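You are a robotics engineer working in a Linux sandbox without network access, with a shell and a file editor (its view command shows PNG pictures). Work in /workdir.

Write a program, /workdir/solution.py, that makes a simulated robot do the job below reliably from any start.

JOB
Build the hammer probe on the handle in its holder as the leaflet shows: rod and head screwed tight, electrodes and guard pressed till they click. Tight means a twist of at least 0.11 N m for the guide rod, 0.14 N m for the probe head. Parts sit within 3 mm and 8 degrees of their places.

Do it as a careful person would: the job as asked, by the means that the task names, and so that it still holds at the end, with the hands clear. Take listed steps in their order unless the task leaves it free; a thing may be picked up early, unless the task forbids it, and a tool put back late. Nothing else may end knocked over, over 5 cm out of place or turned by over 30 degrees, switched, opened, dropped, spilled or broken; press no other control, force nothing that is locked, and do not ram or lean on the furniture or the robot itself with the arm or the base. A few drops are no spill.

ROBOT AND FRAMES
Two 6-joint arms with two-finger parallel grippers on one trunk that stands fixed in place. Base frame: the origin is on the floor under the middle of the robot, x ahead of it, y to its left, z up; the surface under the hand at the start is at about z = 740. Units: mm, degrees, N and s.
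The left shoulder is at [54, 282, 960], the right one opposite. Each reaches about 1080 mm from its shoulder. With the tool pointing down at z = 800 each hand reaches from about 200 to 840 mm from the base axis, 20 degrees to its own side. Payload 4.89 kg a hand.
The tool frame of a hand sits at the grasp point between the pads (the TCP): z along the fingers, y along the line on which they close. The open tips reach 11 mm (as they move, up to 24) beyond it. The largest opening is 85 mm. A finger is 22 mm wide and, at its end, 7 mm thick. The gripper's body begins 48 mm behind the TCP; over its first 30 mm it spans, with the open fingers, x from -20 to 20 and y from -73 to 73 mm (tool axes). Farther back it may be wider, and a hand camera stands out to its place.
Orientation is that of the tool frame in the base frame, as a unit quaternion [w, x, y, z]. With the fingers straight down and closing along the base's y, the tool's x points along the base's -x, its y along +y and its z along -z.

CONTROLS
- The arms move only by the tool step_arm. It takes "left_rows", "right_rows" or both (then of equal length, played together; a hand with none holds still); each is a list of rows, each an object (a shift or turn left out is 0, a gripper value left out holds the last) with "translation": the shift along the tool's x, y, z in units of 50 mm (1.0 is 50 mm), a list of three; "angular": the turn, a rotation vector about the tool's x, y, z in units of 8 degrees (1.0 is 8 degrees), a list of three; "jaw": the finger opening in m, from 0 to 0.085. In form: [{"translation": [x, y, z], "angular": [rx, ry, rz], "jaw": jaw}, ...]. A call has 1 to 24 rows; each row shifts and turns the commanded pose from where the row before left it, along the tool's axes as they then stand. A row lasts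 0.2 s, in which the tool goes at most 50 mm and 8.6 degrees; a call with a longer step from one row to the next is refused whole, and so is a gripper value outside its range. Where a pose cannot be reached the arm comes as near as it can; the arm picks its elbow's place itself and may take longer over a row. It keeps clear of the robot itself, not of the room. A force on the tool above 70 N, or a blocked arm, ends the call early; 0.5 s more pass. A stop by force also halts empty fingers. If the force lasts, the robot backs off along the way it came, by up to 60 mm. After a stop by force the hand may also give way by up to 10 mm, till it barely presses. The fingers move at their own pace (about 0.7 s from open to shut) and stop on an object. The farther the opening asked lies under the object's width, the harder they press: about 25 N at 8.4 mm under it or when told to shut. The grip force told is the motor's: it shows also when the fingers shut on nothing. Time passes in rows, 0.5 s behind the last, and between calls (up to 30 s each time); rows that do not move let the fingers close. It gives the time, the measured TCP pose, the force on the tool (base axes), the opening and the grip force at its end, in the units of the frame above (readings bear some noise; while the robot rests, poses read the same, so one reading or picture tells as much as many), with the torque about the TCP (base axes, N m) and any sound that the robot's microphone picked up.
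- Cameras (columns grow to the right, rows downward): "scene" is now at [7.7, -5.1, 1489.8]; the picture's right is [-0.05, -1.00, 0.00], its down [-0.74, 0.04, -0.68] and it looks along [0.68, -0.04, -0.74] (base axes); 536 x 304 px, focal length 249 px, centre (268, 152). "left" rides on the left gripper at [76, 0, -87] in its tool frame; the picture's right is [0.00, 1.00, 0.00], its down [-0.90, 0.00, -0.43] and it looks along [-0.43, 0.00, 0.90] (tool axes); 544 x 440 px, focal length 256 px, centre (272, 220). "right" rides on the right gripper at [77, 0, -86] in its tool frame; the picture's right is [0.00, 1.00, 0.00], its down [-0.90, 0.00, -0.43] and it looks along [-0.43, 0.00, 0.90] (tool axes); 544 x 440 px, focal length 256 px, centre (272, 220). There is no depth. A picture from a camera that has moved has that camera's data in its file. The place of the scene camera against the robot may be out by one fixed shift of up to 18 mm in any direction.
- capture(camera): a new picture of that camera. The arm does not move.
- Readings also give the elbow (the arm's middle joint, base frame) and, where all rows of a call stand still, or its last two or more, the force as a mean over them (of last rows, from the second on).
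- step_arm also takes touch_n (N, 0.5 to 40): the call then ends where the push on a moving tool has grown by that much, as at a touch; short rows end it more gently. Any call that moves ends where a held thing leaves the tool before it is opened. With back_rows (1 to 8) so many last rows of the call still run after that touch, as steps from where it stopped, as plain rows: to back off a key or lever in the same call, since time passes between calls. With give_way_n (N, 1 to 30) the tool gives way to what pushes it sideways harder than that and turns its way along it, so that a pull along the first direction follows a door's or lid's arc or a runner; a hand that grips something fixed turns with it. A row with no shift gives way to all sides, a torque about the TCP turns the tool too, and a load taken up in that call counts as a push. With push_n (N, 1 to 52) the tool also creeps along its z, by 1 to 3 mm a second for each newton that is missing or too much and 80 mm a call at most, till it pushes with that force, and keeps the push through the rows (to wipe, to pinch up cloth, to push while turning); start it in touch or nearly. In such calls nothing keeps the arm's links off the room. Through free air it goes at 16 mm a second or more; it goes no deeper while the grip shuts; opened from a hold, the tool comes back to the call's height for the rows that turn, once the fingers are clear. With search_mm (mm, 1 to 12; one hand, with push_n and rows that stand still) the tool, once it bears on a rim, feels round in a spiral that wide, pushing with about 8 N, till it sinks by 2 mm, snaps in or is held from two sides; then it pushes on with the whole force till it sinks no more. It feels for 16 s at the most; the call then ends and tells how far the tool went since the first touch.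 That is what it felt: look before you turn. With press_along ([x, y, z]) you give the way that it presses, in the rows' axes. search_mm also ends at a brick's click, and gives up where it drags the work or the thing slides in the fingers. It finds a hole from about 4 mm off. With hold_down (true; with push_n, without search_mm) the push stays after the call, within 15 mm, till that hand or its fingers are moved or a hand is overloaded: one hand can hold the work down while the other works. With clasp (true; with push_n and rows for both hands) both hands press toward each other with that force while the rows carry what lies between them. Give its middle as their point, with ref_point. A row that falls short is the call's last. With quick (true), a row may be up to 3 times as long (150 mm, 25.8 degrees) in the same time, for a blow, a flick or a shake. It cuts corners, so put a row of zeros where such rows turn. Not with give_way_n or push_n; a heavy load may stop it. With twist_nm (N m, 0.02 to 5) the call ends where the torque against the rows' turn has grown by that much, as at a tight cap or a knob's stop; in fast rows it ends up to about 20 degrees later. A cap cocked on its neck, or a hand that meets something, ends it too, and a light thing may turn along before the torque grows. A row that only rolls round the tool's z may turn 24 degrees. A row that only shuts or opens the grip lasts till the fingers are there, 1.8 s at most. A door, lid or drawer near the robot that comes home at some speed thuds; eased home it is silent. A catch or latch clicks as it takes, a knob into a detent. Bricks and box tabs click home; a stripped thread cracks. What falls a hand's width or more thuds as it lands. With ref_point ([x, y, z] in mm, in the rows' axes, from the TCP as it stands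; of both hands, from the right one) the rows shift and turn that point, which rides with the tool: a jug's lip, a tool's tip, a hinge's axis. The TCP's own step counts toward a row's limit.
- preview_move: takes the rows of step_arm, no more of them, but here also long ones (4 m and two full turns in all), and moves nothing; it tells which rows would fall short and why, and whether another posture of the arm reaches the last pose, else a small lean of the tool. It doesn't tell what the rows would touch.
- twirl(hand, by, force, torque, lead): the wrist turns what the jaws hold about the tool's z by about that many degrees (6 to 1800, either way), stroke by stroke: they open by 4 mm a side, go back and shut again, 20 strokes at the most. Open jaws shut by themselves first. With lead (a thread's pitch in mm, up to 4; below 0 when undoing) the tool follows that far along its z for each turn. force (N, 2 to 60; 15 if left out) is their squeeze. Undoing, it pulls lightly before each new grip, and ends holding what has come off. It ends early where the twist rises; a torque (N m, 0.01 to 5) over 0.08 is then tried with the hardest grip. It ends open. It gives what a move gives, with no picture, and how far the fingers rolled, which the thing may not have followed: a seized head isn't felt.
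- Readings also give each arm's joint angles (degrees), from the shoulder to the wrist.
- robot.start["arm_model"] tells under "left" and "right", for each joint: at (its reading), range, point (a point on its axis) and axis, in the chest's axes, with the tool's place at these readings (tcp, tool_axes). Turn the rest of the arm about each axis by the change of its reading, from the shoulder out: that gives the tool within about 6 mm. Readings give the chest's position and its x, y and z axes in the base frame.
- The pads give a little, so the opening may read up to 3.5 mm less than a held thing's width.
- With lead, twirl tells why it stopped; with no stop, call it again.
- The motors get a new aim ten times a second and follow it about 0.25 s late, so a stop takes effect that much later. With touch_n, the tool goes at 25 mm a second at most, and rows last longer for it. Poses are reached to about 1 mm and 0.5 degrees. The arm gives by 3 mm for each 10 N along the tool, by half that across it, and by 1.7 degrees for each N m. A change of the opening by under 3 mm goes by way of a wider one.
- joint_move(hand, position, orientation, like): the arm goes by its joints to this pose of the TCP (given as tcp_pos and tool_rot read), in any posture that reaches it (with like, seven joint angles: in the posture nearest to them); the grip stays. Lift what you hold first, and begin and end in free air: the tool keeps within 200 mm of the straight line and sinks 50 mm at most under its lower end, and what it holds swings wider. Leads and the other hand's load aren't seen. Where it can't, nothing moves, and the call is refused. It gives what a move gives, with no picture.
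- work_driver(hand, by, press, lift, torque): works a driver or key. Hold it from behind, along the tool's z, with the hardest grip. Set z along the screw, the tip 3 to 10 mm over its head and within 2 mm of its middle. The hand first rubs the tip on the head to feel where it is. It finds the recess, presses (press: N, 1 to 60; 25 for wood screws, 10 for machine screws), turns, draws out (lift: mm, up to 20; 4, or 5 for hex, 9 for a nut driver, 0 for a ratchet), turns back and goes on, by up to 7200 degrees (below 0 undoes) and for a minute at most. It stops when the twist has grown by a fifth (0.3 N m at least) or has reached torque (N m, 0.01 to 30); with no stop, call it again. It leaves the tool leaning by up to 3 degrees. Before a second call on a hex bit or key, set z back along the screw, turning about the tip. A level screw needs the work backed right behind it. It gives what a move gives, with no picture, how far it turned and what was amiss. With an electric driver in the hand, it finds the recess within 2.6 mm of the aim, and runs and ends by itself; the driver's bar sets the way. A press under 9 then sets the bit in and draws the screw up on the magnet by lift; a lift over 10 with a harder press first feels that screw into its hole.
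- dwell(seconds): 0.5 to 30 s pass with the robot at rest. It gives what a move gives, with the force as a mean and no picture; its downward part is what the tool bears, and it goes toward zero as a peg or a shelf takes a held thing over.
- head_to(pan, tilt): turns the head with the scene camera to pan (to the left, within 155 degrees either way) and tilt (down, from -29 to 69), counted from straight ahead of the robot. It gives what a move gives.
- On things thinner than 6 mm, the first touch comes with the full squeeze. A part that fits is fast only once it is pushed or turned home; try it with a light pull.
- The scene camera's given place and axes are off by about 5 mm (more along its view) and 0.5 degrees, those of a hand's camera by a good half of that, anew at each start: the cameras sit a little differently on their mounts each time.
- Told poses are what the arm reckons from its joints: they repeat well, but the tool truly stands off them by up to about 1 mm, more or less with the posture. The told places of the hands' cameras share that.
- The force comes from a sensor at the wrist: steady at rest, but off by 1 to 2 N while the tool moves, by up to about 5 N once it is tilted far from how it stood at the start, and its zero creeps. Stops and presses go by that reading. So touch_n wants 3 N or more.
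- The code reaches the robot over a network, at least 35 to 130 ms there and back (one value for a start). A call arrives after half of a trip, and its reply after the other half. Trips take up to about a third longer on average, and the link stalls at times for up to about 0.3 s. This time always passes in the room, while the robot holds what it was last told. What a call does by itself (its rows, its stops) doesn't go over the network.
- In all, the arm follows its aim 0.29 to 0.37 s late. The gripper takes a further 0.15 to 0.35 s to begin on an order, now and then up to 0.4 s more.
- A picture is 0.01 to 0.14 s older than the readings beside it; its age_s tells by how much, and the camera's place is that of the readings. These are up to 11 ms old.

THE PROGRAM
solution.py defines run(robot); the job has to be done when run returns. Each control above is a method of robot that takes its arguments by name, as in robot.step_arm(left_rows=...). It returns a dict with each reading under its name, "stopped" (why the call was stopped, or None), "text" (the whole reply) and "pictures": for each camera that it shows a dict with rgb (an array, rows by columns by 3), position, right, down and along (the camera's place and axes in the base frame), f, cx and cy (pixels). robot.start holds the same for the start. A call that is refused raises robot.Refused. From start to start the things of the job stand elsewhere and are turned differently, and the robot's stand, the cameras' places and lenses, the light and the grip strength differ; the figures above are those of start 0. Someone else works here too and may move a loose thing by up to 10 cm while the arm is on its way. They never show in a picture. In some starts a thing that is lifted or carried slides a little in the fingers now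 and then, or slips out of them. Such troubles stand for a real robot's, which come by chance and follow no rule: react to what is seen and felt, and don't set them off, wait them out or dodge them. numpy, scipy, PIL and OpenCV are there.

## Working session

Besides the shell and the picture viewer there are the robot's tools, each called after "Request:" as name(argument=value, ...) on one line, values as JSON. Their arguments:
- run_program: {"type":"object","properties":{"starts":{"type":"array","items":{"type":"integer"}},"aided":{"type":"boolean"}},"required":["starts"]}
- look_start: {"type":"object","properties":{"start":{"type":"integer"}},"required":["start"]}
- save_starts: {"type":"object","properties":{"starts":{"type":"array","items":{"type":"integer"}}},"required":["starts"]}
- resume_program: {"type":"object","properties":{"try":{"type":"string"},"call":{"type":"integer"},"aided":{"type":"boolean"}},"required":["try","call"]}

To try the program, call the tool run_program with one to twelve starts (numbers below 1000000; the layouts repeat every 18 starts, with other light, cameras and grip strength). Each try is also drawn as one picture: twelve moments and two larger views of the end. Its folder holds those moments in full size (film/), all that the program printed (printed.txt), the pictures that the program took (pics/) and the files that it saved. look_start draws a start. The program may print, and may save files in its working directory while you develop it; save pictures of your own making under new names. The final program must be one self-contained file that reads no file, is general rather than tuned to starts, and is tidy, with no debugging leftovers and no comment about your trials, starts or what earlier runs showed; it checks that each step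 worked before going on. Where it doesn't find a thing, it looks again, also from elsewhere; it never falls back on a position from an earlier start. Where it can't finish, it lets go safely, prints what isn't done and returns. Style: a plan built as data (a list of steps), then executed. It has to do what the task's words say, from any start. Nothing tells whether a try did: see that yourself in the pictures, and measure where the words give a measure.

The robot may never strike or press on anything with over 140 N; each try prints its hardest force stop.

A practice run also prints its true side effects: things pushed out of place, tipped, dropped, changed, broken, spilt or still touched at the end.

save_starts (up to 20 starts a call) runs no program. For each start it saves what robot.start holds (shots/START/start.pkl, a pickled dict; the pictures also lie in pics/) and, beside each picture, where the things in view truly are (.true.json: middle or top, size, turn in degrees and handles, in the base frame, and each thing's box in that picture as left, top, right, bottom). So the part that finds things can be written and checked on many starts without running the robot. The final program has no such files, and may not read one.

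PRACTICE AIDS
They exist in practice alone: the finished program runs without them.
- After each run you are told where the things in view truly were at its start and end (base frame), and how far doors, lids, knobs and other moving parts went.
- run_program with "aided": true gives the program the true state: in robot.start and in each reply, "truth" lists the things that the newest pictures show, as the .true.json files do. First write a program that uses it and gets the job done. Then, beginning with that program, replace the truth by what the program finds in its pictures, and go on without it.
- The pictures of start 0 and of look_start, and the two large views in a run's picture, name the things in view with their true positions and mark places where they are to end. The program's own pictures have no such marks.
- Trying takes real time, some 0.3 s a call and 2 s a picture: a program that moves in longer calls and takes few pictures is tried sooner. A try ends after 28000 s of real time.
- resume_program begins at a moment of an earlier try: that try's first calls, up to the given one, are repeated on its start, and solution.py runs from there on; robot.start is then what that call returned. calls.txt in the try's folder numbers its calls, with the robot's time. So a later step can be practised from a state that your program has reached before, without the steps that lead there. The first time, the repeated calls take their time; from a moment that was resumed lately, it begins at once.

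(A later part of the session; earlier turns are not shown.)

```bash
cd /workdir && wc -l src/*.py && cat src/00_base.py src/10_kit.py src/20_vision.py
```

```text
   96 src/00_base.py
  104 src/10_kit.py
  209 src/20_vision.py
  231 src/30_arm.py
  105 src/40_cell.py
  144 src/50_find.py
  191 src/60_grip.py
  306 src/70_mount.py
  106 src/80_plan.py
 1492 total
"""Build the hammer probe on the handle in its holder, as the leaflet shows.

The hand cameras find the parts by fitting edge models to their pictures, every move is checked
against a model of the work place, and every joint is checked by touch, sound and sight.
Units are mm, degrees, N and N m. Poses are 4 x 4 matrices, in the base frame unless said otherwise.
"""
import copy
import itertools
import re
from collections.abc import Callable
from dataclasses import dataclass
from functools import cache, partial

import cv2
import numpy as np
from numpy.linalg import inv, norm
from scipy import ndimage
from scipy.spatial.distance import cdist
from scipy.spatial.transform import Rotation


class Failed(Exception):
    """Something did not work; another try may mend it."""


# ---------------------------------------------------------------------------------------- geometry

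X, Y, Z = np.eye(3)


def unit(vectors):
    return vectors / np.maximum(norm(vectors, axis=-1, keepdims=True), 1e-9)


def angle(a, b):
    return np.degrees(np.arccos(np.clip(np.sum(unit(a) * unit(b), axis=-1), -1, 1)))


def shift(vector):
    pose = np.eye(4)
    pose[:3, 3] = vector
    return pose


def turn(rotvec):
    pose = np.eye(4)
    pose[:3, :3] = cv2.Rodrigues(np.radians(np.asarray(rotvec, float)))[0]
    return pose


def rotvec_of(poses):
    return Rotation.from_matrix(poses[..., :3, :3]).as_rotvec(degrees=True)


def apply(pose, points):
    return points @ pose[:3, :3].T + pose[:3, 3]


def about(point, rotvec):
    """The motion that turns about an axis through the point."""
    return shift(point) @ turn(rotvec) @ shift(-point)


def blend(start, end, count):
    """count + 1 poses along the straight way from start to end."""
    rotvec, way = rotvec_of(inv(start) @ end), end[:3, 3] - start[:3, 3]
    return np.array([shift(way * s) @ start @ turn(rotvec * s) for s in np.linspace(0, 1, count + 1)])


DOWN = turn(180 * Y)


def pointing(yaw, lean):
    """A tool that points down, leant towards the heading yaw, with its camera on the low side."""
    return turn(yaw * Z) @ turn(-lean * Y) @ DOWN


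class Solids:
    """Boxes and cylinders, each given as (pose of its middle, half sizes, is it round)."""

    def __init__(self, items):
        into = np.array([inv(pose) for pose, _, _ in items], np.float32)
        self.axes, self.offsets = into[:, :3, :3].transpose(1, 2, 0), into[:, :3, 3].T
        self.half = np.array([half for _, half, _ in items], np.float32).T
        self.round = np.array([is_round for _, _, is_round in items])

    def distance(self, points):
        """The signed distance from each point to the nearest solid."""
        points = points.astype(np.float32)
        x, y, z = (np.abs(points @ self.axes[k] + self.offsets[k]) for k in range(3))
        x, y = np.where(self.round, np.sqrt(x * x + y * y), x), np.where(self.round, 0, y)
        x, y, z = x - self.half[0], y - self.half[1], z - self.half[2]
        outside = np.sqrt(np.maximum(x, 0) ** 2 + np.maximum(y, 0) ** 2 + np.maximum(z, 0) ** 2)
        return (outside + np.minimum(np.maximum(np.maximum(x, y), z), 0)).min(axis=-1)


# ----------------------------------------------------------------------------------------- the kit

@dataclass(frozen=True)
class Shape:
    """A turned part. Its frame has z along its axis, from its foot to its top as it is mounted."""
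    name: str
    height: float
    tubes: tuple          # (x offset, z from, z to, radius, bore radius)
    rings: tuple = ()     # further circles that show: (x offset, z, radius)
    colour: str = 'steel'
    grips: tuple = ()     # (height on the axis, depth of that point behind the finger tips, width)
    squeeze: float = 10   # how far under the width the fingers are told to go
    reversible: bool = False
    stands: bool = True

    @property
    def radius(self):
        return max(tube[3] for tube in self.tubes)

    @property
    def bulk(self):
        """The tube that shows most."""
        return max(self.tubes, key=lambda tube: (tube[2] - tube[1]) * tube[3])

    @property
    def spins(self):
        """The turns about its axis that make it look different."""
        return [turn(spin * Z) for spin in ((0, 45, 90, 135) if any(tube[0] for tube in self.tubes) else (0,))]


HOLDER = Shape('holder', 34, ((0, 0.5, 7.6, 44, 0), (0, 8, 33.7, 29.8, 18)), colour='brown')
HANDLE = Shape('handle', 78, ((0, 0, 62, 15.9, 0), (0, 62, 78, 15.6, 0)), ((0, 78, 5.5), (0, 76.5, 4.2)),
               grips=((53, 7.6, 32),))
ROD = Shape('guide rod', 134, ((0, 0, 10, 4, 0), (0, 10, 23, 11, 0), (0, 23, 122, 5, 0), (0, 122, 134, 4, 0)),
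            grips=((100, 16, 10), (69, 6, 10)), stands=False)
BUFFER = Shape('buffer', 12, ((0, 1.5, 10.5, 13, 5.5), (0, 0, 12, 11.5, 7.3)), colour='red',
               grips=((6, 3.5, 26), (8, 3, 26)), squeeze=4, reversible=True)
WEIGHT = Shape('slide weight', 62, ((0, 2, 60, 18, 5.5),), ((0, 0, 16), (0, 0, 7.5), (0, 62, 16), (0, 62, 7.5)),
               grips=((45, 10, 36), (31, 10, 36)), reversible=True)
HEAD = Shape('probe head', 29, ((0, 0, 16, 23, 0), (0, 16, 18.4, 21, 0), (12.5, 18.4, 29, 6.5, 4), (-12.5, 18.4, 29, 6.5, 4)),
             colour='yellow', grips=((7, 4, 46), (11, 4, 46)))
ELECTRODE = Shape('electrode', 45, ((0, 0, 9, 2.5, 0), (0, 9, 21.7, 5.8, 0), (0, 21.7, 42, 1.5, 0)), colour='black',
                  grips=((17.5, 4.5, 12), (22, 4.5, 12)))
GUARD = Shape('guard', 56, ((0, 0, 52, 25, 21.5), (0, 52, 56, 22, 0)), colour='orange', grips=((38, 10, 50),))

TABLE_TOP, BOARD_THICKNESS = 740, 9
# In the board's frame, whose origin lies on the board's top under the handle. Boxes are (middle, half sizes).
IN_CRADLES = shift((-121, 230, 22)) @ turn(90 * X)
BOARD = ((-30, 0, -4.5), (170, 317, 4.5))
TABLE = ((0, 0, -109), (900, 900, 100))
FITTINGS = (((-63, -220, 6), (40, 15, 6)), ((-121, 181, 13), (20, 5, 13)), ((-121, 123, 13), (20, 5, 13)))
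# Other people's things lie beyond the board's ends, and the leaflet stands behind it.
KEEP_OUT = (((0, 525, 0), (300, 200, 30)), ((0, -525, 0), (300, 200, 30)),
            ((0, 560, 0), (300, 200, 85)), ((0, -560, 0), (300, 200, 85)),
            ((415, 0, 0), (200, 350, 60)), ((435, 0, 0), (200, 350, 140)), ((455, 0, 0), (200, 350, 270)))
# What is kept clear of until the handle has been found, and until the loose parts have been.
UNKNOWN = (((100, 0, 0), (600, 900, 130)), ((450, 0, 0), (220, 900, 270)))
BLANKET = ((0, 0, 0), (300, 400, 62))


@dataclass(eq=False)
class Body:
    shape: Shape
    pose: np.ndarray

    @property
    def axis(self):
        return self.pose[:3, 2]

    @property
    def middle(self):
        return self.at(self.shape.height / 2)

    @property
    def lowest(self):
        sine = norm(self.axis[:2])
        return min(apply(self.pose, x * X + z * Z)[2] - radius * sine
                   for x, low, high, radius, _ in self.shape.tubes for z in (low, high))

    def at(self, height):
        return self.pose[:3, 3] + height * self.axis

    def solids(self, grow=0):
        return [(self.pose @ shift((x, 0, (low + high) / 2)), np.add((radius, radius, (high - low) / 2), grow), True)
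                for x, low, high, radius, _ in self.shape.tubes]

    def balls(self):
        """Balls (x, y, z, radius) that stand for the body while it is carried."""
        return np.array([(*apply(self.pose, np.array([x, 0, z])), radius)
                         for x, low, high, radius, _ in self.shape.tubes
                         for z in np.linspace(low, high, 3 + int((high - low) / max(radius, 4)))[1:-1]])


def joined(*pieces):
    """One shape out of several, each given as (shape, x offset, height of its foot)."""
    tubes = [(x + dx, low + dz, high + dz, *radii) for shape, dx, dz in pieces for x, low, high, *radii in shape.tubes]
    rings = [(x + dx, z + dz, radius) for shape, dx, dz in pieces for x, z, radius in shape.rings]
    return Shape('probe', max(tube[2] for tube in tubes), tuple(tubes), tuple(rings))


def boxes(frame, items):
    return [(frame @ shift(middle), half, False) for middle, half in items]


# ------------------------------------------------------------------------------------------ vision

RAY_STEPS = np.geomspace(0.8, 260, 44)
# Ranges of log(red / green), log(green / blue) and log(green / the picture's usual green).
COLOURS = {'red': ((0.62, 9), (-9, 0.4), (-9, 9)),
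           'orange': ((0.42, 1.2), (0.35, 9), (-9, 9)),
           'yellow': ((0, 0.45), (0.58, 9), (-9, 9)),
           'brown': ((0.19, 0.5), (0.05, 0.6), (-1.3, -0.2)),
           'black': ((-9, 0.4), (-9, 0.5), (-9, -0.65))}


@cache
def circles(shape):
    """Points and tangents on all circles of the shape."""
    found = {(x, z, r) for x, low, high, *radii in shape.tubes for z in (low, high) for r in radii if r}
    points, tangents = [], []
    for x, z, r in sorted(found.union(shape.rings)):
        turns = np.linspace(0, 2 * np.pi, int(np.clip(2.5 * r, 10, 56)), endpoint=False)[:, None]
        points.append(x * X + z * Z + r * (np.cos(turns) * X + np.sin(turns) * Y))
        tangents.append(np.cos(turns) * Y - np.sin(turns) * X)
    return np.concatenate(points), np.concatenate(tangents)


def outline(shape, eye):
    """Points and tangents on the shape's edges and flanks that can be seen from the eye."""
    points, tangents = ([part] for part in circles(shape))
    for x, low, high, radius, _ in shape.tubes:
        heading = np.arctan2(eye[1], eye[0] - x)
        spread = np.arccos(radius / max(np.hypot(eye[1], eye[0] - x), radius))
        seen_length = (high - low) * np.sin(np.radians(angle(eye - low * Z, Z)))
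        heights = np.linspace(low, high, 2 + int(seen_length / 2.2))[1:-1, None]
        for side in (heading - spread, heading + spread):
            points.append(x * X + heights * Z + radius * (np.cos(side) * X + np.sin(side) * Y))
            tangents.append(np.ones_like(heights) * Z)
    points, tangents = np.concatenate(points), np.concatenate(tangents)
    steps = RAY_STEPS[RAY_STEPS < shape.height + 2 * shape.radius]
    px, py, pz = (points[:, None] + steps[:, None] * unit(eye - points)[:, None]).astype(np.float32).transpose(2, 0, 1)
    hidden = np.zeros(px.shape, bool)
    for x, low, high, radius, bore in shape.tubes:
        out = (px - x) ** 2 + py ** 2
        hidden |= (pz > low + 0.05) & (pz < high - 0.05) & (out < (radius - 0.15) ** 2) & (out > 1.03 * bore ** 2)
    seen = ~hidden.any(axis=1)
    return points[seen], tangents[seen]


class View:
    """A picture from a hand's camera."""

    def __init__(self, picture, arm):
        self.arm = arm
        self.told = shift(picture['position'])
        self.told[:3, :3] = np.transpose([picture['right'], picture['down'], picture['along']])
        self.focal, self.centre = picture['f'], np.array([picture['cx'], picture['cy']]) - 0.5
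        rgb = cv2.GaussianBlur(picture['rgb'].astype(np.float32), (0, 0), 0.6)
        rgb *= 140 / np.median(rgb[:len(rgb) // 2, :, 1])
        self.image = cv2.transform(rgb, np.float32([[0.35, 0.45, 0.2], [1, -1, 0], [0.4, 0.4, -0.8]]))
        self.tones = cv2.transform(np.log((rgb + 6) / 146), np.float32([[1, -1, 0], [0, 1, -1], [0, 1, 0]]))
        slopes = cv2.Sobel(self.image, -1, 1, 0) + 1j * cv2.Sobel(self.image, -1, 0, 1)
        grain = (slopes ** 2).sum(axis=2) / ((np.abs(slopes) ** 2).sum(axis=2) + 2000)
        self.grain = cv2.GaussianBlur(np.dstack([grain.real, grain.imag]), (0, 0), 0.7)  # edges' doubled headings
        self.screens = np.zeros((0, 5))  # the way to each ball that hides things, its width and range

    def behind(self, balls):
        """The same view, without what these balls hide."""
        places = apply(inv(self.pose), balls[:, :3])
        ranges = norm(places, axis=1)
        widths = np.arcsin(np.minimum((balls[:, 3] + 1) / ranges, 1))
        shown = (ranges > balls[:, 3] + 10) & (np.radians(angle(places, Z)) - widths < 1)
        view = copy.copy(self)
        view.screens = np.vstack([self.screens, np.column_stack([unit(places), np.cos(widths), ranges])[shown]])
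        return view

    @property
    def pose(self):
        return self.told @ self.arm.mount

    @property
    def eye(self):
        return self.pose[:3, 3]

    def pixels(self, points):
        """Where points of the camera's frame lie in the picture."""
        return self.centre + self.focal * points[..., :2] / np.maximum(points[..., 2:], 1)

    def sees(self, points):
        """Which points of the camera's frame are in the picture and not behind the robot."""
        hidden = ((unit(points) @ self.screens[:, :3].T > self.screens[:, 3])
                  & (norm(points, axis=-1, keepdims=True) > self.screens[:, 4]))
        return (np.abs(self.pixels(points) - self.centre) < self.centre - 3).all(axis=-1) & ~hidden.any(axis=-1)

    def sample(self, image, pixels, method=cv2.INTER_LINEAR):
        return cv2.remap(image, pixels.astype(np.float32), None, method, borderMode=cv2.BORDER_REPLICATE)

    def likeness(self, points, colour):
        """For a grid of points, how much each looks like the colour (0 to 1), and whether it is seen.
        Steel has no colour of its own; it is told by its glints."""
        points = apply(inv(self.pose), points)
        if colour == 'steel':
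            detail = norm(self.image - cv2.GaussianBlur(self.image, (0, 0), 3), axis=2)
            share = self.sample(cv2.blur(np.minimum(detail / 30, 1), (3, 3)), self.pixels(points))
        else:
            tones = self.sample(self.tones, self.pixels(points))
            low, high = np.transpose(COLOURS[colour])
            share = np.clip(0.5 + np.minimum(tones - low, high - tones) / 0.1, 0, 1).prod(axis=-1)
        seen = self.sees(points)
        return share * seen, seen

    def edges(self, pixels, normals, reach):
        """How far along its normal the likeliest edge lies from each pixel, and how clear it is (0 to 1)."""
        steps = np.arange(-reach - 1, reach + 1.1, 0.5)
        centres = pixels[:, None] + steps[:, None] * normals[:, None]
        sideways = normals[:, None, ::-1] * (1, -1)
        before, middle, after = (self.sample(self.image, centres + s * sideways, cv2.INTER_CUBIC) for s in (-1, 0, 1))
        profile = (before + middle + after) / 3
        across = norm(profile[:, 2:] - profile[:, :-2], axis=2)
        along = norm(after - before, axis=2)[:, 2:-2] / 2
        left, peak, right = across[:, :-2], across[:, 1:-1], across[:, 2:]
        strength = np.where((peak >= left) & (peak > right), np.maximum(peak - 1.5 * along - 1, 0), 0)
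        clear = strength / (strength + 5)
        pick = np.arange(len(pixels)), np.argmax(np.sqrt(clear * np.sqrt(peak)) * np.exp(-(steps[2:-2] / reach) ** 2), axis=1)
        fine = 0.25 * (left[pick] - right[pick]) / np.minimum(left[pick] - 2 * peak[pick] + right[pick], -1e-3)
        return steps[2:-2][pick[1]] + np.clip(fine, -0.25, 0.25), clear[pick]


def project(view, model, pose):
    """The points on a model's edges that the view sees, with the model at a pose in the camera's frame,
    and the edges' normals in the picture."""
    points, tangents = model(inv(pose)[:3, 3])
    seen = view.sees(apply(pose, points))
    points, tangents = points[seen], tangents[seen]
    ways = view.pixels(apply(pose, points + 0.1 * tangents)) - view.pixels(apply(pose, points))
    return points, unit(ways)[:, ::-1] * (1, -1)


def sweep(body, views, span):
    """The body moved level, by up to the span, to where the views' edges run most like its own, and how well they do."""
    steps = np.linspace(-span, span, 17)
    moves = np.array([(x, y, 0) for x in steps for y in steps])
    total, count = np.zeros(len(moves)), 10
    for view in views:
        pose = inv(view.pose) @ body.pose
        points, normals = (array[::2] for array in project(view, partial(outline, body.shape), pose))
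        if len(points):
            grain = view.sample(view.grain, view.pixels(apply(pose, points) + (moves @ view.pose[:3, :3])[:, None]))
            doubled = (normals @ (1, 1j)) ** 2
            total += grain[..., 0] @ doubled.real + grain[..., 1] @ doubled.imag
            count += len(points)
    return Body(body.shape, shift(moves[total.argmax()]) @ body.pose), total.max() / count


def fit(views, model, place, spread, reaches):
    """Find the numbers x, near zero by their spread, for which a model's edges lie on those of the views.

    place(x, view) is the model's pose in the camera's frame. Gives x and the share of edges that were met.
    """
    spread = np.asarray(spread, float)
    x = np.zeros(len(spread))
    for reach in reaches:
        slopes, offsets, weights = [], [], []
        for view in views:
            pose = place(x, view)
            points, normals = project(view, model, pose)
            pixels = view.pixels(apply(pose, points))
            offset, clear = view.edges(pixels, normals, reach) if len(points) else np.zeros((2, 0))
            moved = [view.pixels(apply(place(x + nudge, view), points)) for nudge in 0.05 * np.eye(len(x))]
            slopes.append(np.sum((moved - pixels) * normals, axis=2).T / 0.05)
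            offsets.append(offset)
            weights.append(clear)
        slope, offset, clear = map(np.concatenate, (slopes, offsets, weights))
        step = np.zeros(len(x))
        for scale in reach * np.array([1, 0.6, 0.4, 0.3, 0.3]):
            weighted = slope.T * clear / (1 + ((offset - slope @ step) / scale) ** 2) ** 2 / 2
            step = np.linalg.solve(weighted @ slope + np.diag(spread ** -2), weighted @ offset - x / spread ** 2)
        x += step
    return x, np.sum(clear * np.exp(-((offset - slope @ step) / 0.9) ** 2)) / (len(clear) + 10)


def motion(x):
    return shift(x[:3]) @ turn(x[3:6])


def refine(body, views, spread=(8, 8, 8, 15, 15, 15), reaches=(6, 4, 3, 2, 2), frame=None):
    """The body at the pose that the views show, and how well it fits. The spread is along and about
    the axes of the frame, or else of the body's middle."""
    frame = body.pose @ shift(Z * body.shape.height / 2) if frame is None else frame
    frames, rest = {view: inv(view.pose) @ frame for view in views}, inv(frame) @ body.pose
    x, score = fit(views, partial(outline, body.shape), lambda x, view: frames[view] @ motion(x) @ rest, spread, reaches)
    return Body(body.shape, frame @ motion(x) @ rest), score


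def coloured(body, views):
    """The share of the body's bulk that shows its colour."""
    _, low, high, radius, _ = body.shape.bulk
    ring = np.array([turn(heading * Z)[:3, 0] for heading in range(0, 360, 30)]) * 0.7 * radius
    points = apply(body.pose, ring + np.linspace(low, high, 7)[1:-1, None, None] * Z)
    share, seen = np.sum([view.likeness(points, body.shape.colour) for view in views], axis=(0, 2, 3))
    return share / max(seen, 1)


def calibrate(arm, views, body):
    """Find where the arm's camera truly sits, from views of an upright body from several sides."""
    def place(x, view):
        return inv(view.pose @ motion(x)) @ shift(x[6:]) @ body.pose

    x, score = fit(views, partial(outline, body.shape), place, (3, 3, 3, 0.4, 0.4, 0.4, 4, 4, 4), (9, 7, 5, 3, 2, 2, 2))
    arm.mount = arm.mount @ motion(x)
    return Body(body.shape, shift(x[6:]) @ body.pose), score
```

```bash
cd /workdir && cat src/30_arm.py src/40_cell.py
```

```text
# ---------------------------------------------------------------------------------------- the arms

UPPER_ARM, FOREARM, WRIST_SIDE, WRIST_LINK, TOOL_LENGTH = 425, 392, 134, 100, 242
CAMERA = np.array([76.5, 0, -86.5])
OPEN = 85
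TRAVEL_MARGIN = 12


def tip(gap):
    """How far the finger tips reach beyond the TCP at this opening."""
    return 11 + 0.922 * (np.sqrt(57.15 ** 2 - (gap / 2 - 4.9) ** 2) - 43)


def gripper_balls(gap):
    """Balls (x, y, z, radius) in the tool frame that stand for the gripper and its camera."""
    y, z = gap / 2, tip(gap)
    finger = [(x, y + dy, z, 0) for x in (-11, 0, 11) for dy in (0, 7)]
    finger += [(x, y + 3.5, z - dz, 3.5) for x in (-7.5, -2.5, 2.5, 7.5) for dz in (3.5, 9)]
    finger += [(x, y + 6.5, z - dz, 6.5) for x in (-5, 5) for dz in (15, 23, 31)]
    finger += [(x, y + dy, z - dz, 11) for x in (-7, 7) for dy, dz in ((12, 44), (24, 48))]
    finger += [(x, *place, 12) for x in (-8, 8) for place in ((y / 2 + 40, z / 2 - 60), (y / 4 + 46, -72), (30, -62))]
    body = [(0, y, z, 21) for y in (-21, 0, 21) for z in (-69, -86)]
    body += [(0, 0, z, 39) for z in (-118, -145, -175, -205)]
    body += [(-40, 0, -92, 17), (-40, 0, -108, 17), (52, 0, -108, 16), (81, 10, -98, 23), (81, -10, -98, 23)]
    return np.concatenate([finger, np.array(finger) * (1, -1, 1, 1), body])


class Arm:
    """One arm. Its postures are rows of: heading, upper arm's tilt, elbow's bend, and the tool's
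    pitch, side lean and roll against the arm's plane."""

    def __init__(self, cell, name):
        self.cell, self.name = cell, name
        self.side = 1 if name == 'left' else -1
        start = cell.readings
        self.shoulder = start['chest position'] + start['arm_model'][name]['point'][0] @ np.array(start['chest axes'])
        self.mount = np.eye(4)  # the camera's true place against its told one
        self.grasp = None       # how the hand is shut on something
        self.load = None        # the carried body, with its pose in the tool frame
        self.idle = np.zeros(3)  # the force that is read while the hand touches nothing
        self.home = shift(self.shoulder + (420, -40 * self.side, 70)) @ DOWN

    def reading(self, key):
        return np.array(self.cell.readings[f'{self.name}_{key}'], float)

    @property
    def pose(self):
        pose = shift(self.reading('tcp_pos'))
        pose[:3, :3] = Rotation.from_quat(np.roll(self.reading('tool_rot'), -1)).as_matrix()
        return pose

    @property
    def gap(self):
        return float(self.reading('finger_gap'))

    @property
    def posture(self):
        return self.solve(self.pose)[0][0]

    @property
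    def held(self):
        return Body(self.load.shape, self.pose @ self.load.pose)

    def tare(self):
        self.idle = self.reading('ft_force')

    def sight_load(self, views):
        """Correct where the load sits between the pads, where it can slide and swivel."""
        frame = self.pose @ shift(self.load.at(self.grasp.height))
        seen, score = refine(self.held, views, (2, 0.5, 3, 0.5, 4, 0.5), (7, 5, 3, 2, 2), frame)
        if score > 0.1:
            self.load = Body(seen.shape, inv(self.pose) @ seen.pose)

    # Kinematics

    def solve(self, poses):
        """The postures for the poses, and whether each keeps well inside the arm's limits."""
        poses = np.reshape(poses, (-1, 4, 4))
        wrist = poses[:, :3, 3] - TOOL_LENGTH * poses[:, :3, 2] - self.shoulder
        far = np.maximum(norm(wrist[:, :2], axis=1), WRIST_SIDE + 1)
        heading = np.arctan2(wrist[:, 1], wrist[:, 0]) + self.side * np.arcsin(WRIST_SIDE / far)
        tool = Rotation.from_rotvec(np.outer(-heading, Z)).as_matrix() @ poses[:, :3, :3] @ DOWN[:3, :3]
        pitch = np.arctan2(tool[:, 0, 2], tool[:, 2, 2])
        lean = np.arcsin(np.clip(-tool[:, 1, 2], -1, 1))
        roll = np.arctan2(tool[:, 1, 0], tool[:, 1, 1])
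        out = np.sqrt(far ** 2 - WRIST_SIDE ** 2) - WRIST_LINK * np.cos(pitch)
        up = wrist[:, 2] + WRIST_LINK * np.sin(pitch)
        bend = np.arccos(np.clip((out ** 2 + up ** 2 - UPPER_ARM ** 2 - FOREARM ** 2) / (2 * UPPER_ARM * FOREARM), -1, 1))
        tilt = np.arctan2(out, up) - np.arctan2(FOREARM * np.sin(bend), UPPER_ARM + FOREARM * np.cos(bend))
        postures = np.degrees(np.stack([heading, tilt, bend, pitch, lean, roll], axis=1))
        _, tilt, bend, pitch, lean, roll = postures.T
        return postures, ((bend > 22) & (bend < 150) & (np.abs(tilt) < 88) & (np.abs(tilt + bend - pitch - 100) < 155)
                          & (np.abs(lean) < 68) & (np.abs(roll) < 169))

    def links(self, postures):
        """The tool poses for the postures, and the balls (x, y, z, radius) that stand for the arm."""
        heading, tilt, bend, pitch, lean, roll = np.radians(postures).T[:, :, None]
        ahead, inward = np.cos(heading) * X + np.sin(heading) * Y, self.side * (np.sin(heading) * X - np.cos(heading) * Y)
        elbow = self.shoulder + UPPER_ARM * (np.sin(tilt) * ahead + np.cos(tilt) * Z)
        end = elbow + FOREARM * (np.sin(tilt + bend) * ahead + np.cos(tilt + bend) * Z)
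        knuckle, link = end + WRIST_SIDE * inward, np.cos(pitch) * ahead - np.sin(pitch) * Z
        wrist = knuckle + WRIST_LINK * link
        poses = np.tile(np.eye(4), (len(postures), 1, 1))
        poses[:, :3, :3] = (Rotation.from_rotvec(heading * Z) * Rotation.from_euler('YXZ', np.hstack([pitch, lean, roll]))
                            ).as_matrix() @ DOWN[:3, :3]
        poses[:, :3, 3] = wrist + TOOL_LENGTH * poses[:, :3, 2]
        chains = ((self.shoulder + 138 * inward, elbow + 138 * inward, 66, 6), (elbow, end, 52, 9),
                  (end - 20 * inward, knuckle + 20 * inward, 47, 5), (knuckle - 20 * link, wrist + 20 * link, 47, 4),
                  (wrist - 25 * poses[:, :3, 2], wrist, 47, 2))
        balls = [np.insert(a + s * (b - a), 3, radius, axis=1)
                 for a, b, radius, count in chains for s in np.linspace(0, 1, count)]
        return poses, np.stack(balls, axis=1)

    def balls(self, postures, gap, load=None):
        """All balls of the arm, its gripper and a load, for each posture."""
        poses, arm = self.links(postures)
        hand = np.concatenate([gripper_balls(gap), load.balls()]) if load else gripper_balls(gap)
        placed = np.tile(hand, (len(poses), 1, 1))
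        placed[..., :3] = hand[:, :3] @ poses[:, :3, :3].transpose(0, 2, 1) + poses[:, None, :3, 3]
        return np.concatenate([placed, arm], axis=1)

    def present_balls(self):
        return self.balls(self.posture[None], self.gap, self.load)[0]

    def parked_balls(self):
        return self.balls(self.solve(self.home)[0], OPEN)[0]

    def clearance(self, postures, gap, solids, others=None, load=None):
        """The least distance over the postures to the solids and to the other arm's balls."""
        balls = self.balls(postures, gap, load).reshape(-1, 4)
        least = (solids.distance(balls[:, :3]) - balls[:, 3]).min()
        if others is not None:
            least = min(least, (cdist(balls[:, :3], others[:, :3]) - balls[:, 3:] - others[:, 3]).min())
        return least

    def fits(self, poses, gap, solids, margin, others=None, load=None):
        """Whether the arm can go through the poses and keep the margin."""
        postures, reached = self.solve(poses)
        return (reached.all() and np.abs(np.diff(postures, axis=0)).max(initial=0) < 90
                and self.clearance(postures, gap, solids, others, load) >= margin)

    def effort(self, postures, start=None):
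        """About how many rows it takes to get to the postures."""
        change = postures - (self.posture if start is None else start)
        return norm(change * (0.3, 0.25, 0.2, 0.13, 0.13, 0.12), axis=-1)

    # Motion

    def play(self, rows, **options):
        """Play the rows. Tells whether a touch or a twist that the options ask for ended them."""
        for first in range(0, len(rows), 24):
            stopped = self.cell.call('step_arm', **{f'{self.name}_rows': rows[first:first + 24]}, **options)
            if self.load and (self.gap < self.grasp.width - 3.2 or 'left the tool' in stopped):
                name, self.load = self.load.shape.name, None
                raise Failed(f'the {name} slipped out of the {self.name} hand')
            if 'asked' in stopped:
                return True
            if stopped:
                raise Failed(f'the {self.name} arm was stopped: {stopped}')
        return False

    def follow(self, poses, rest=0, **options):
        steps = inv(poses[:-1]) @ poses[1:]
        rows = [{'translation': (step[:3, 3] / 50).tolist(), 'angular': (rotvec / 8).tolist()}
                for step, rotvec in zip(steps, rotvec_of(steps))]
        return self.play(rows + [{}] * rest, **options)

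    def line(self, goal, step=15, **options):
        """Go straight to the goal, by so many mm a row."""
        start = self.pose
        length = max(norm(goal[:3, 3] - start[:3, 3]) / step, norm(rotvec_of(inv(start) @ goal)) / 6)
        return self.follow(blend(start, goal, int(length) + 1), **options)

    def set_gap(self, gap):
        if abs(gap - self.gap) > 2:
            self.play([{'jaw': float(np.clip(gap, 0, OPEN)) / 1000}])

    def travel(self, goal):
        """Go to the goal round everything that is known to be in the way."""
        for _ in range(2):
            for start, end in itertools.pairwise(self.route(self.solve(goal)[0][0])):
                share = np.linspace(0, 1, 40)[:, None]
                poses = self.links(start + share * (end - start))[0]
                steps = inv(poses[:-1]) @ poses[1:]
                rows = np.maximum(norm(steps[:, :3, 3], axis=1) / (30 if self.load else 42), norm(rotvec_of(steps), axis=1) / 8)
                rows = np.append(0, np.cumsum(rows + 1e-6))
                marks = np.linspace(0, rows[-1], int(rows[-1]) + 2)
                marks = np.insert(marks, -1, 0.3 * marks[-2] + 0.7 * marks[-1])
                self.follow(self.links(start + np.interp(marks, rows, share[:, 0])[:, None] * (end - start))[0], rest=1)
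            miss = inv(self.pose) @ goal
            if norm(miss[:3, 3]) < 4 and norm(rotvec_of(miss)) < 2:
                return
        raise Failed(f'the {self.name} arm did not get where it was sent')

    def route(self, end):
        """The shortest free way to the posture, over two postures in between at the most."""
        start, solids, others = self.posture, self.cell.solids(), self.cell.other(self).present_balls()
        room = [self.clearance(posture[None], self.gap, solids, others, self.load) for posture in (start, end)]
        stops, limits = [start, end], [min(TRAVEL_MARGIN, r - 1.5) for r in room]
        known = {}

        def free(i, j):
            if (i, j) not in known:
                count = 3 + int(2.5 * self.effort(stops[j], stops[i]))
                way = np.linspace(stops[i], stops[j], count)
                limit = min(limits[k] if k < 2 else TRAVEL_MARGIN for k in (i, j))
                known[i, j] = all(self.clearance(way[k::3], self.gap, solids, others, self.load) >= limit for k in (1, 2, 0))
            return known[i, j]

        if free(0, 1):
            return stops
        random = self.cell.random
        drawn_back = [pose @ shift(-back * Z) for pose in self.links(np.array(stops))[0] for back in (40, 100)]
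        for spread in (1, 2, 3, 0.5):
            poses = self.links(start + random.choice((0, 0.5, 1), (24, 1)) * (end - start))[0]
            poses[:, :3, 3] += spread * random.uniform((-70, -50, 0), (20, 50, 110), (24, 3))
            postures, reached = self.solve([*poses, *drawn_back * (spread == 1)])
            stops += [p for p in postures[reached] if self.clearance(p[None], self.gap, solids, others, self.load) > TRAVEL_MARGIN]
            between = range(2, len(stops))
            ways = [(0, *via, 1) for count in (1, 2) for via in itertools.permutations(between, count)]
            table = np.array([self.effort(np.array(stops), stop) for stop in stops]) + 4
            for way in sorted(ways, key=lambda w: table[w[:-1], w[1:]].sum()):
                if free(0, way[1]) and free(way[-2], 1) and all(free(*pair) for pair in itertools.pairwise(way)):
                    return [stops[k] for k in way]
        raise Failed(f'there is no free way for the {self.name} arm')

    def park(self):
        if norm(self.home[:3, 3] - self.pose[:3, 3]) > 20:
            self.travel(self.home)


# ------------------------------------------------------------------------------------ the work place

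SIGHT = unit(np.array([-0.2, 0, 1]))  # the way from a hand's camera that the fingers leave free
STANCES = np.array([pointing(yaw, lean) for yaw in range(0, 360, 20) for lean in (-25, -10, 0, 15, 30, 45, 60, 72)])


class Cell:
    """The robot, and what is known of the things before it."""

    def __init__(self, robot):
        self.robot, self.readings = robot, dict(robot.start)
        self.arms = [Arm(self, 'left'), Arm(self, 'right')]
        self.random = np.random.default_rng(0)
        self.fast = False   # whether the present step's part has been felt or heard to be fast
        self.setbacks = 0   # in the present step
        self.board = shift((700, 0, TABLE_TOP + BOARD_THICKNESS))  # a guess, until the holder is found
        self.calibrated = False
        self.holder = None
        self.probe = None   # the handle with all that is built on it
        self.pending = None  # what may sit on the probe, but has not been found to be in its place
        self.loose = None   # the parts that lie about

    def call(self, control, **arguments):
        """Use a control and keep its readings. Tells why it was stopped, if it was."""
        reply = getattr(self.robot, control)(**arguments)
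        self.readings.update(reply)
        for sound in re.findall('snap|pop', reply['text'].partition('heard:')[2].partition('\n')[0]):
            self.fast = sound == 'snap'
        return reply['stopped'] or ''

    def settle(self, board):
        self.board, self.holder, self.probe = board, Body(HOLDER, board), Body(HANDLE, board)

    def other(self, arm):
        return self.arms[arm is self.arms[0]]

    def nearest(self, point):
        return min(self.arms, key=lambda arm: norm(arm.shoulder - point))

    def floor(self, points):
        """The height of the board or the table under the points."""
        beside = (np.abs(apply(inv(self.board), points) - BOARD[0]) > BOARD[1])[..., :2].any(axis=-1)
        return self.board[2, 3] - BOARD_THICKNESS * beside

    def rests(self, body):
        return -6 < body.lowest - self.floor(body.middle) < 25

    def carrier(self):
        return next((arm for arm in self.arms if arm.load), None)

    def things(self, without=(), grow=3):
        """The solids of all that is on the board. The things that stand free are grown by a margin."""
        items = boxes(self.board, [*FITTINGS, *[BLANKET] * (self.loose is None)]) + self.holder.solids()
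        for body in (self.probe, self.pending, *(self.loose or ())):
            if body and body not in without:
                items += body.solids(grow)
        return items

    def solids(self, without=(), grow=3):
        """All that is in the way."""
        if self.probe is None:
            return Solids(boxes(self.board, UNKNOWN))
        return Solids(boxes(self.board, (TABLE, BOARD, *KEEP_OUT)) + self.things(without, grow))

    def look(self, arm):
        self.call('capture', camera=arm.name)
        balls = np.concatenate([each.balls(each.posture[None], each.gap)[0] for each in self.arms])
        return View(self.readings['pictures'][arm.name], arm).behind(balls)

    def viewpoint(self, arm, target, distance, slant, unlike=(), apart=30, without=(), others=None):
        """The nearest free pose from which the arm's camera sees the target at that distance and range
        of slants from the upright, so many degrees apart from cameras at the places in unlike."""
        eyes = target - distance * STANCES[:, :3, :3] @ SIGHT
        poses = STANCES.copy()
        poses[:, :3, 3] = eyes - STANCES[:, :3, :3] @ CAMERA
        postures, good = arm.solve(poses)
        slants = angle(eyes - target, Z)
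        good &= (slants >= slant[0]) & (slants <= slant[1])
        for eye in unlike:
            good &= angle(eyes - target, eye - target) > apart
        solids, screens = self.solids(), self.solids(without)
        others = self.other(arm).present_balls() if others is None else others
        for k in np.argsort(arm.effort(postures)):
            if good[k] and arm.clearance(postures[k][None], arm.gap, solids, others, arm.load) > TRAVEL_MARGIN + 4:
                ray = np.linspace(target, eyes[k], 24)[6:]
                if distance > 300 or min(screens.distance(ray).min(), (cdist(ray, others[:, :3]) - others[:, 3]).min()) > 9:
                    return poses[k]
        return None

    def observe(self, arm, target, shots, without=()):
        """Views of the target from different sides, one for each (distance, slants) that can be had."""
        views = []
        self.other(arm).park()
        for distance, slant in shots:
            for farther, apart in ((1, 30), (1.25, 25), (1.7, 15)):
                pose = self.viewpoint(arm, target, farther * distance, slant, [view.eye for view in views], apart, without)
                if pose is not None:
                    arm.travel(pose)
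                    views.append(self.look(arm))
                    break
        if not views:
            raise Failed(f'the {arm.name} camera cannot be brought to look there')
        return views
```

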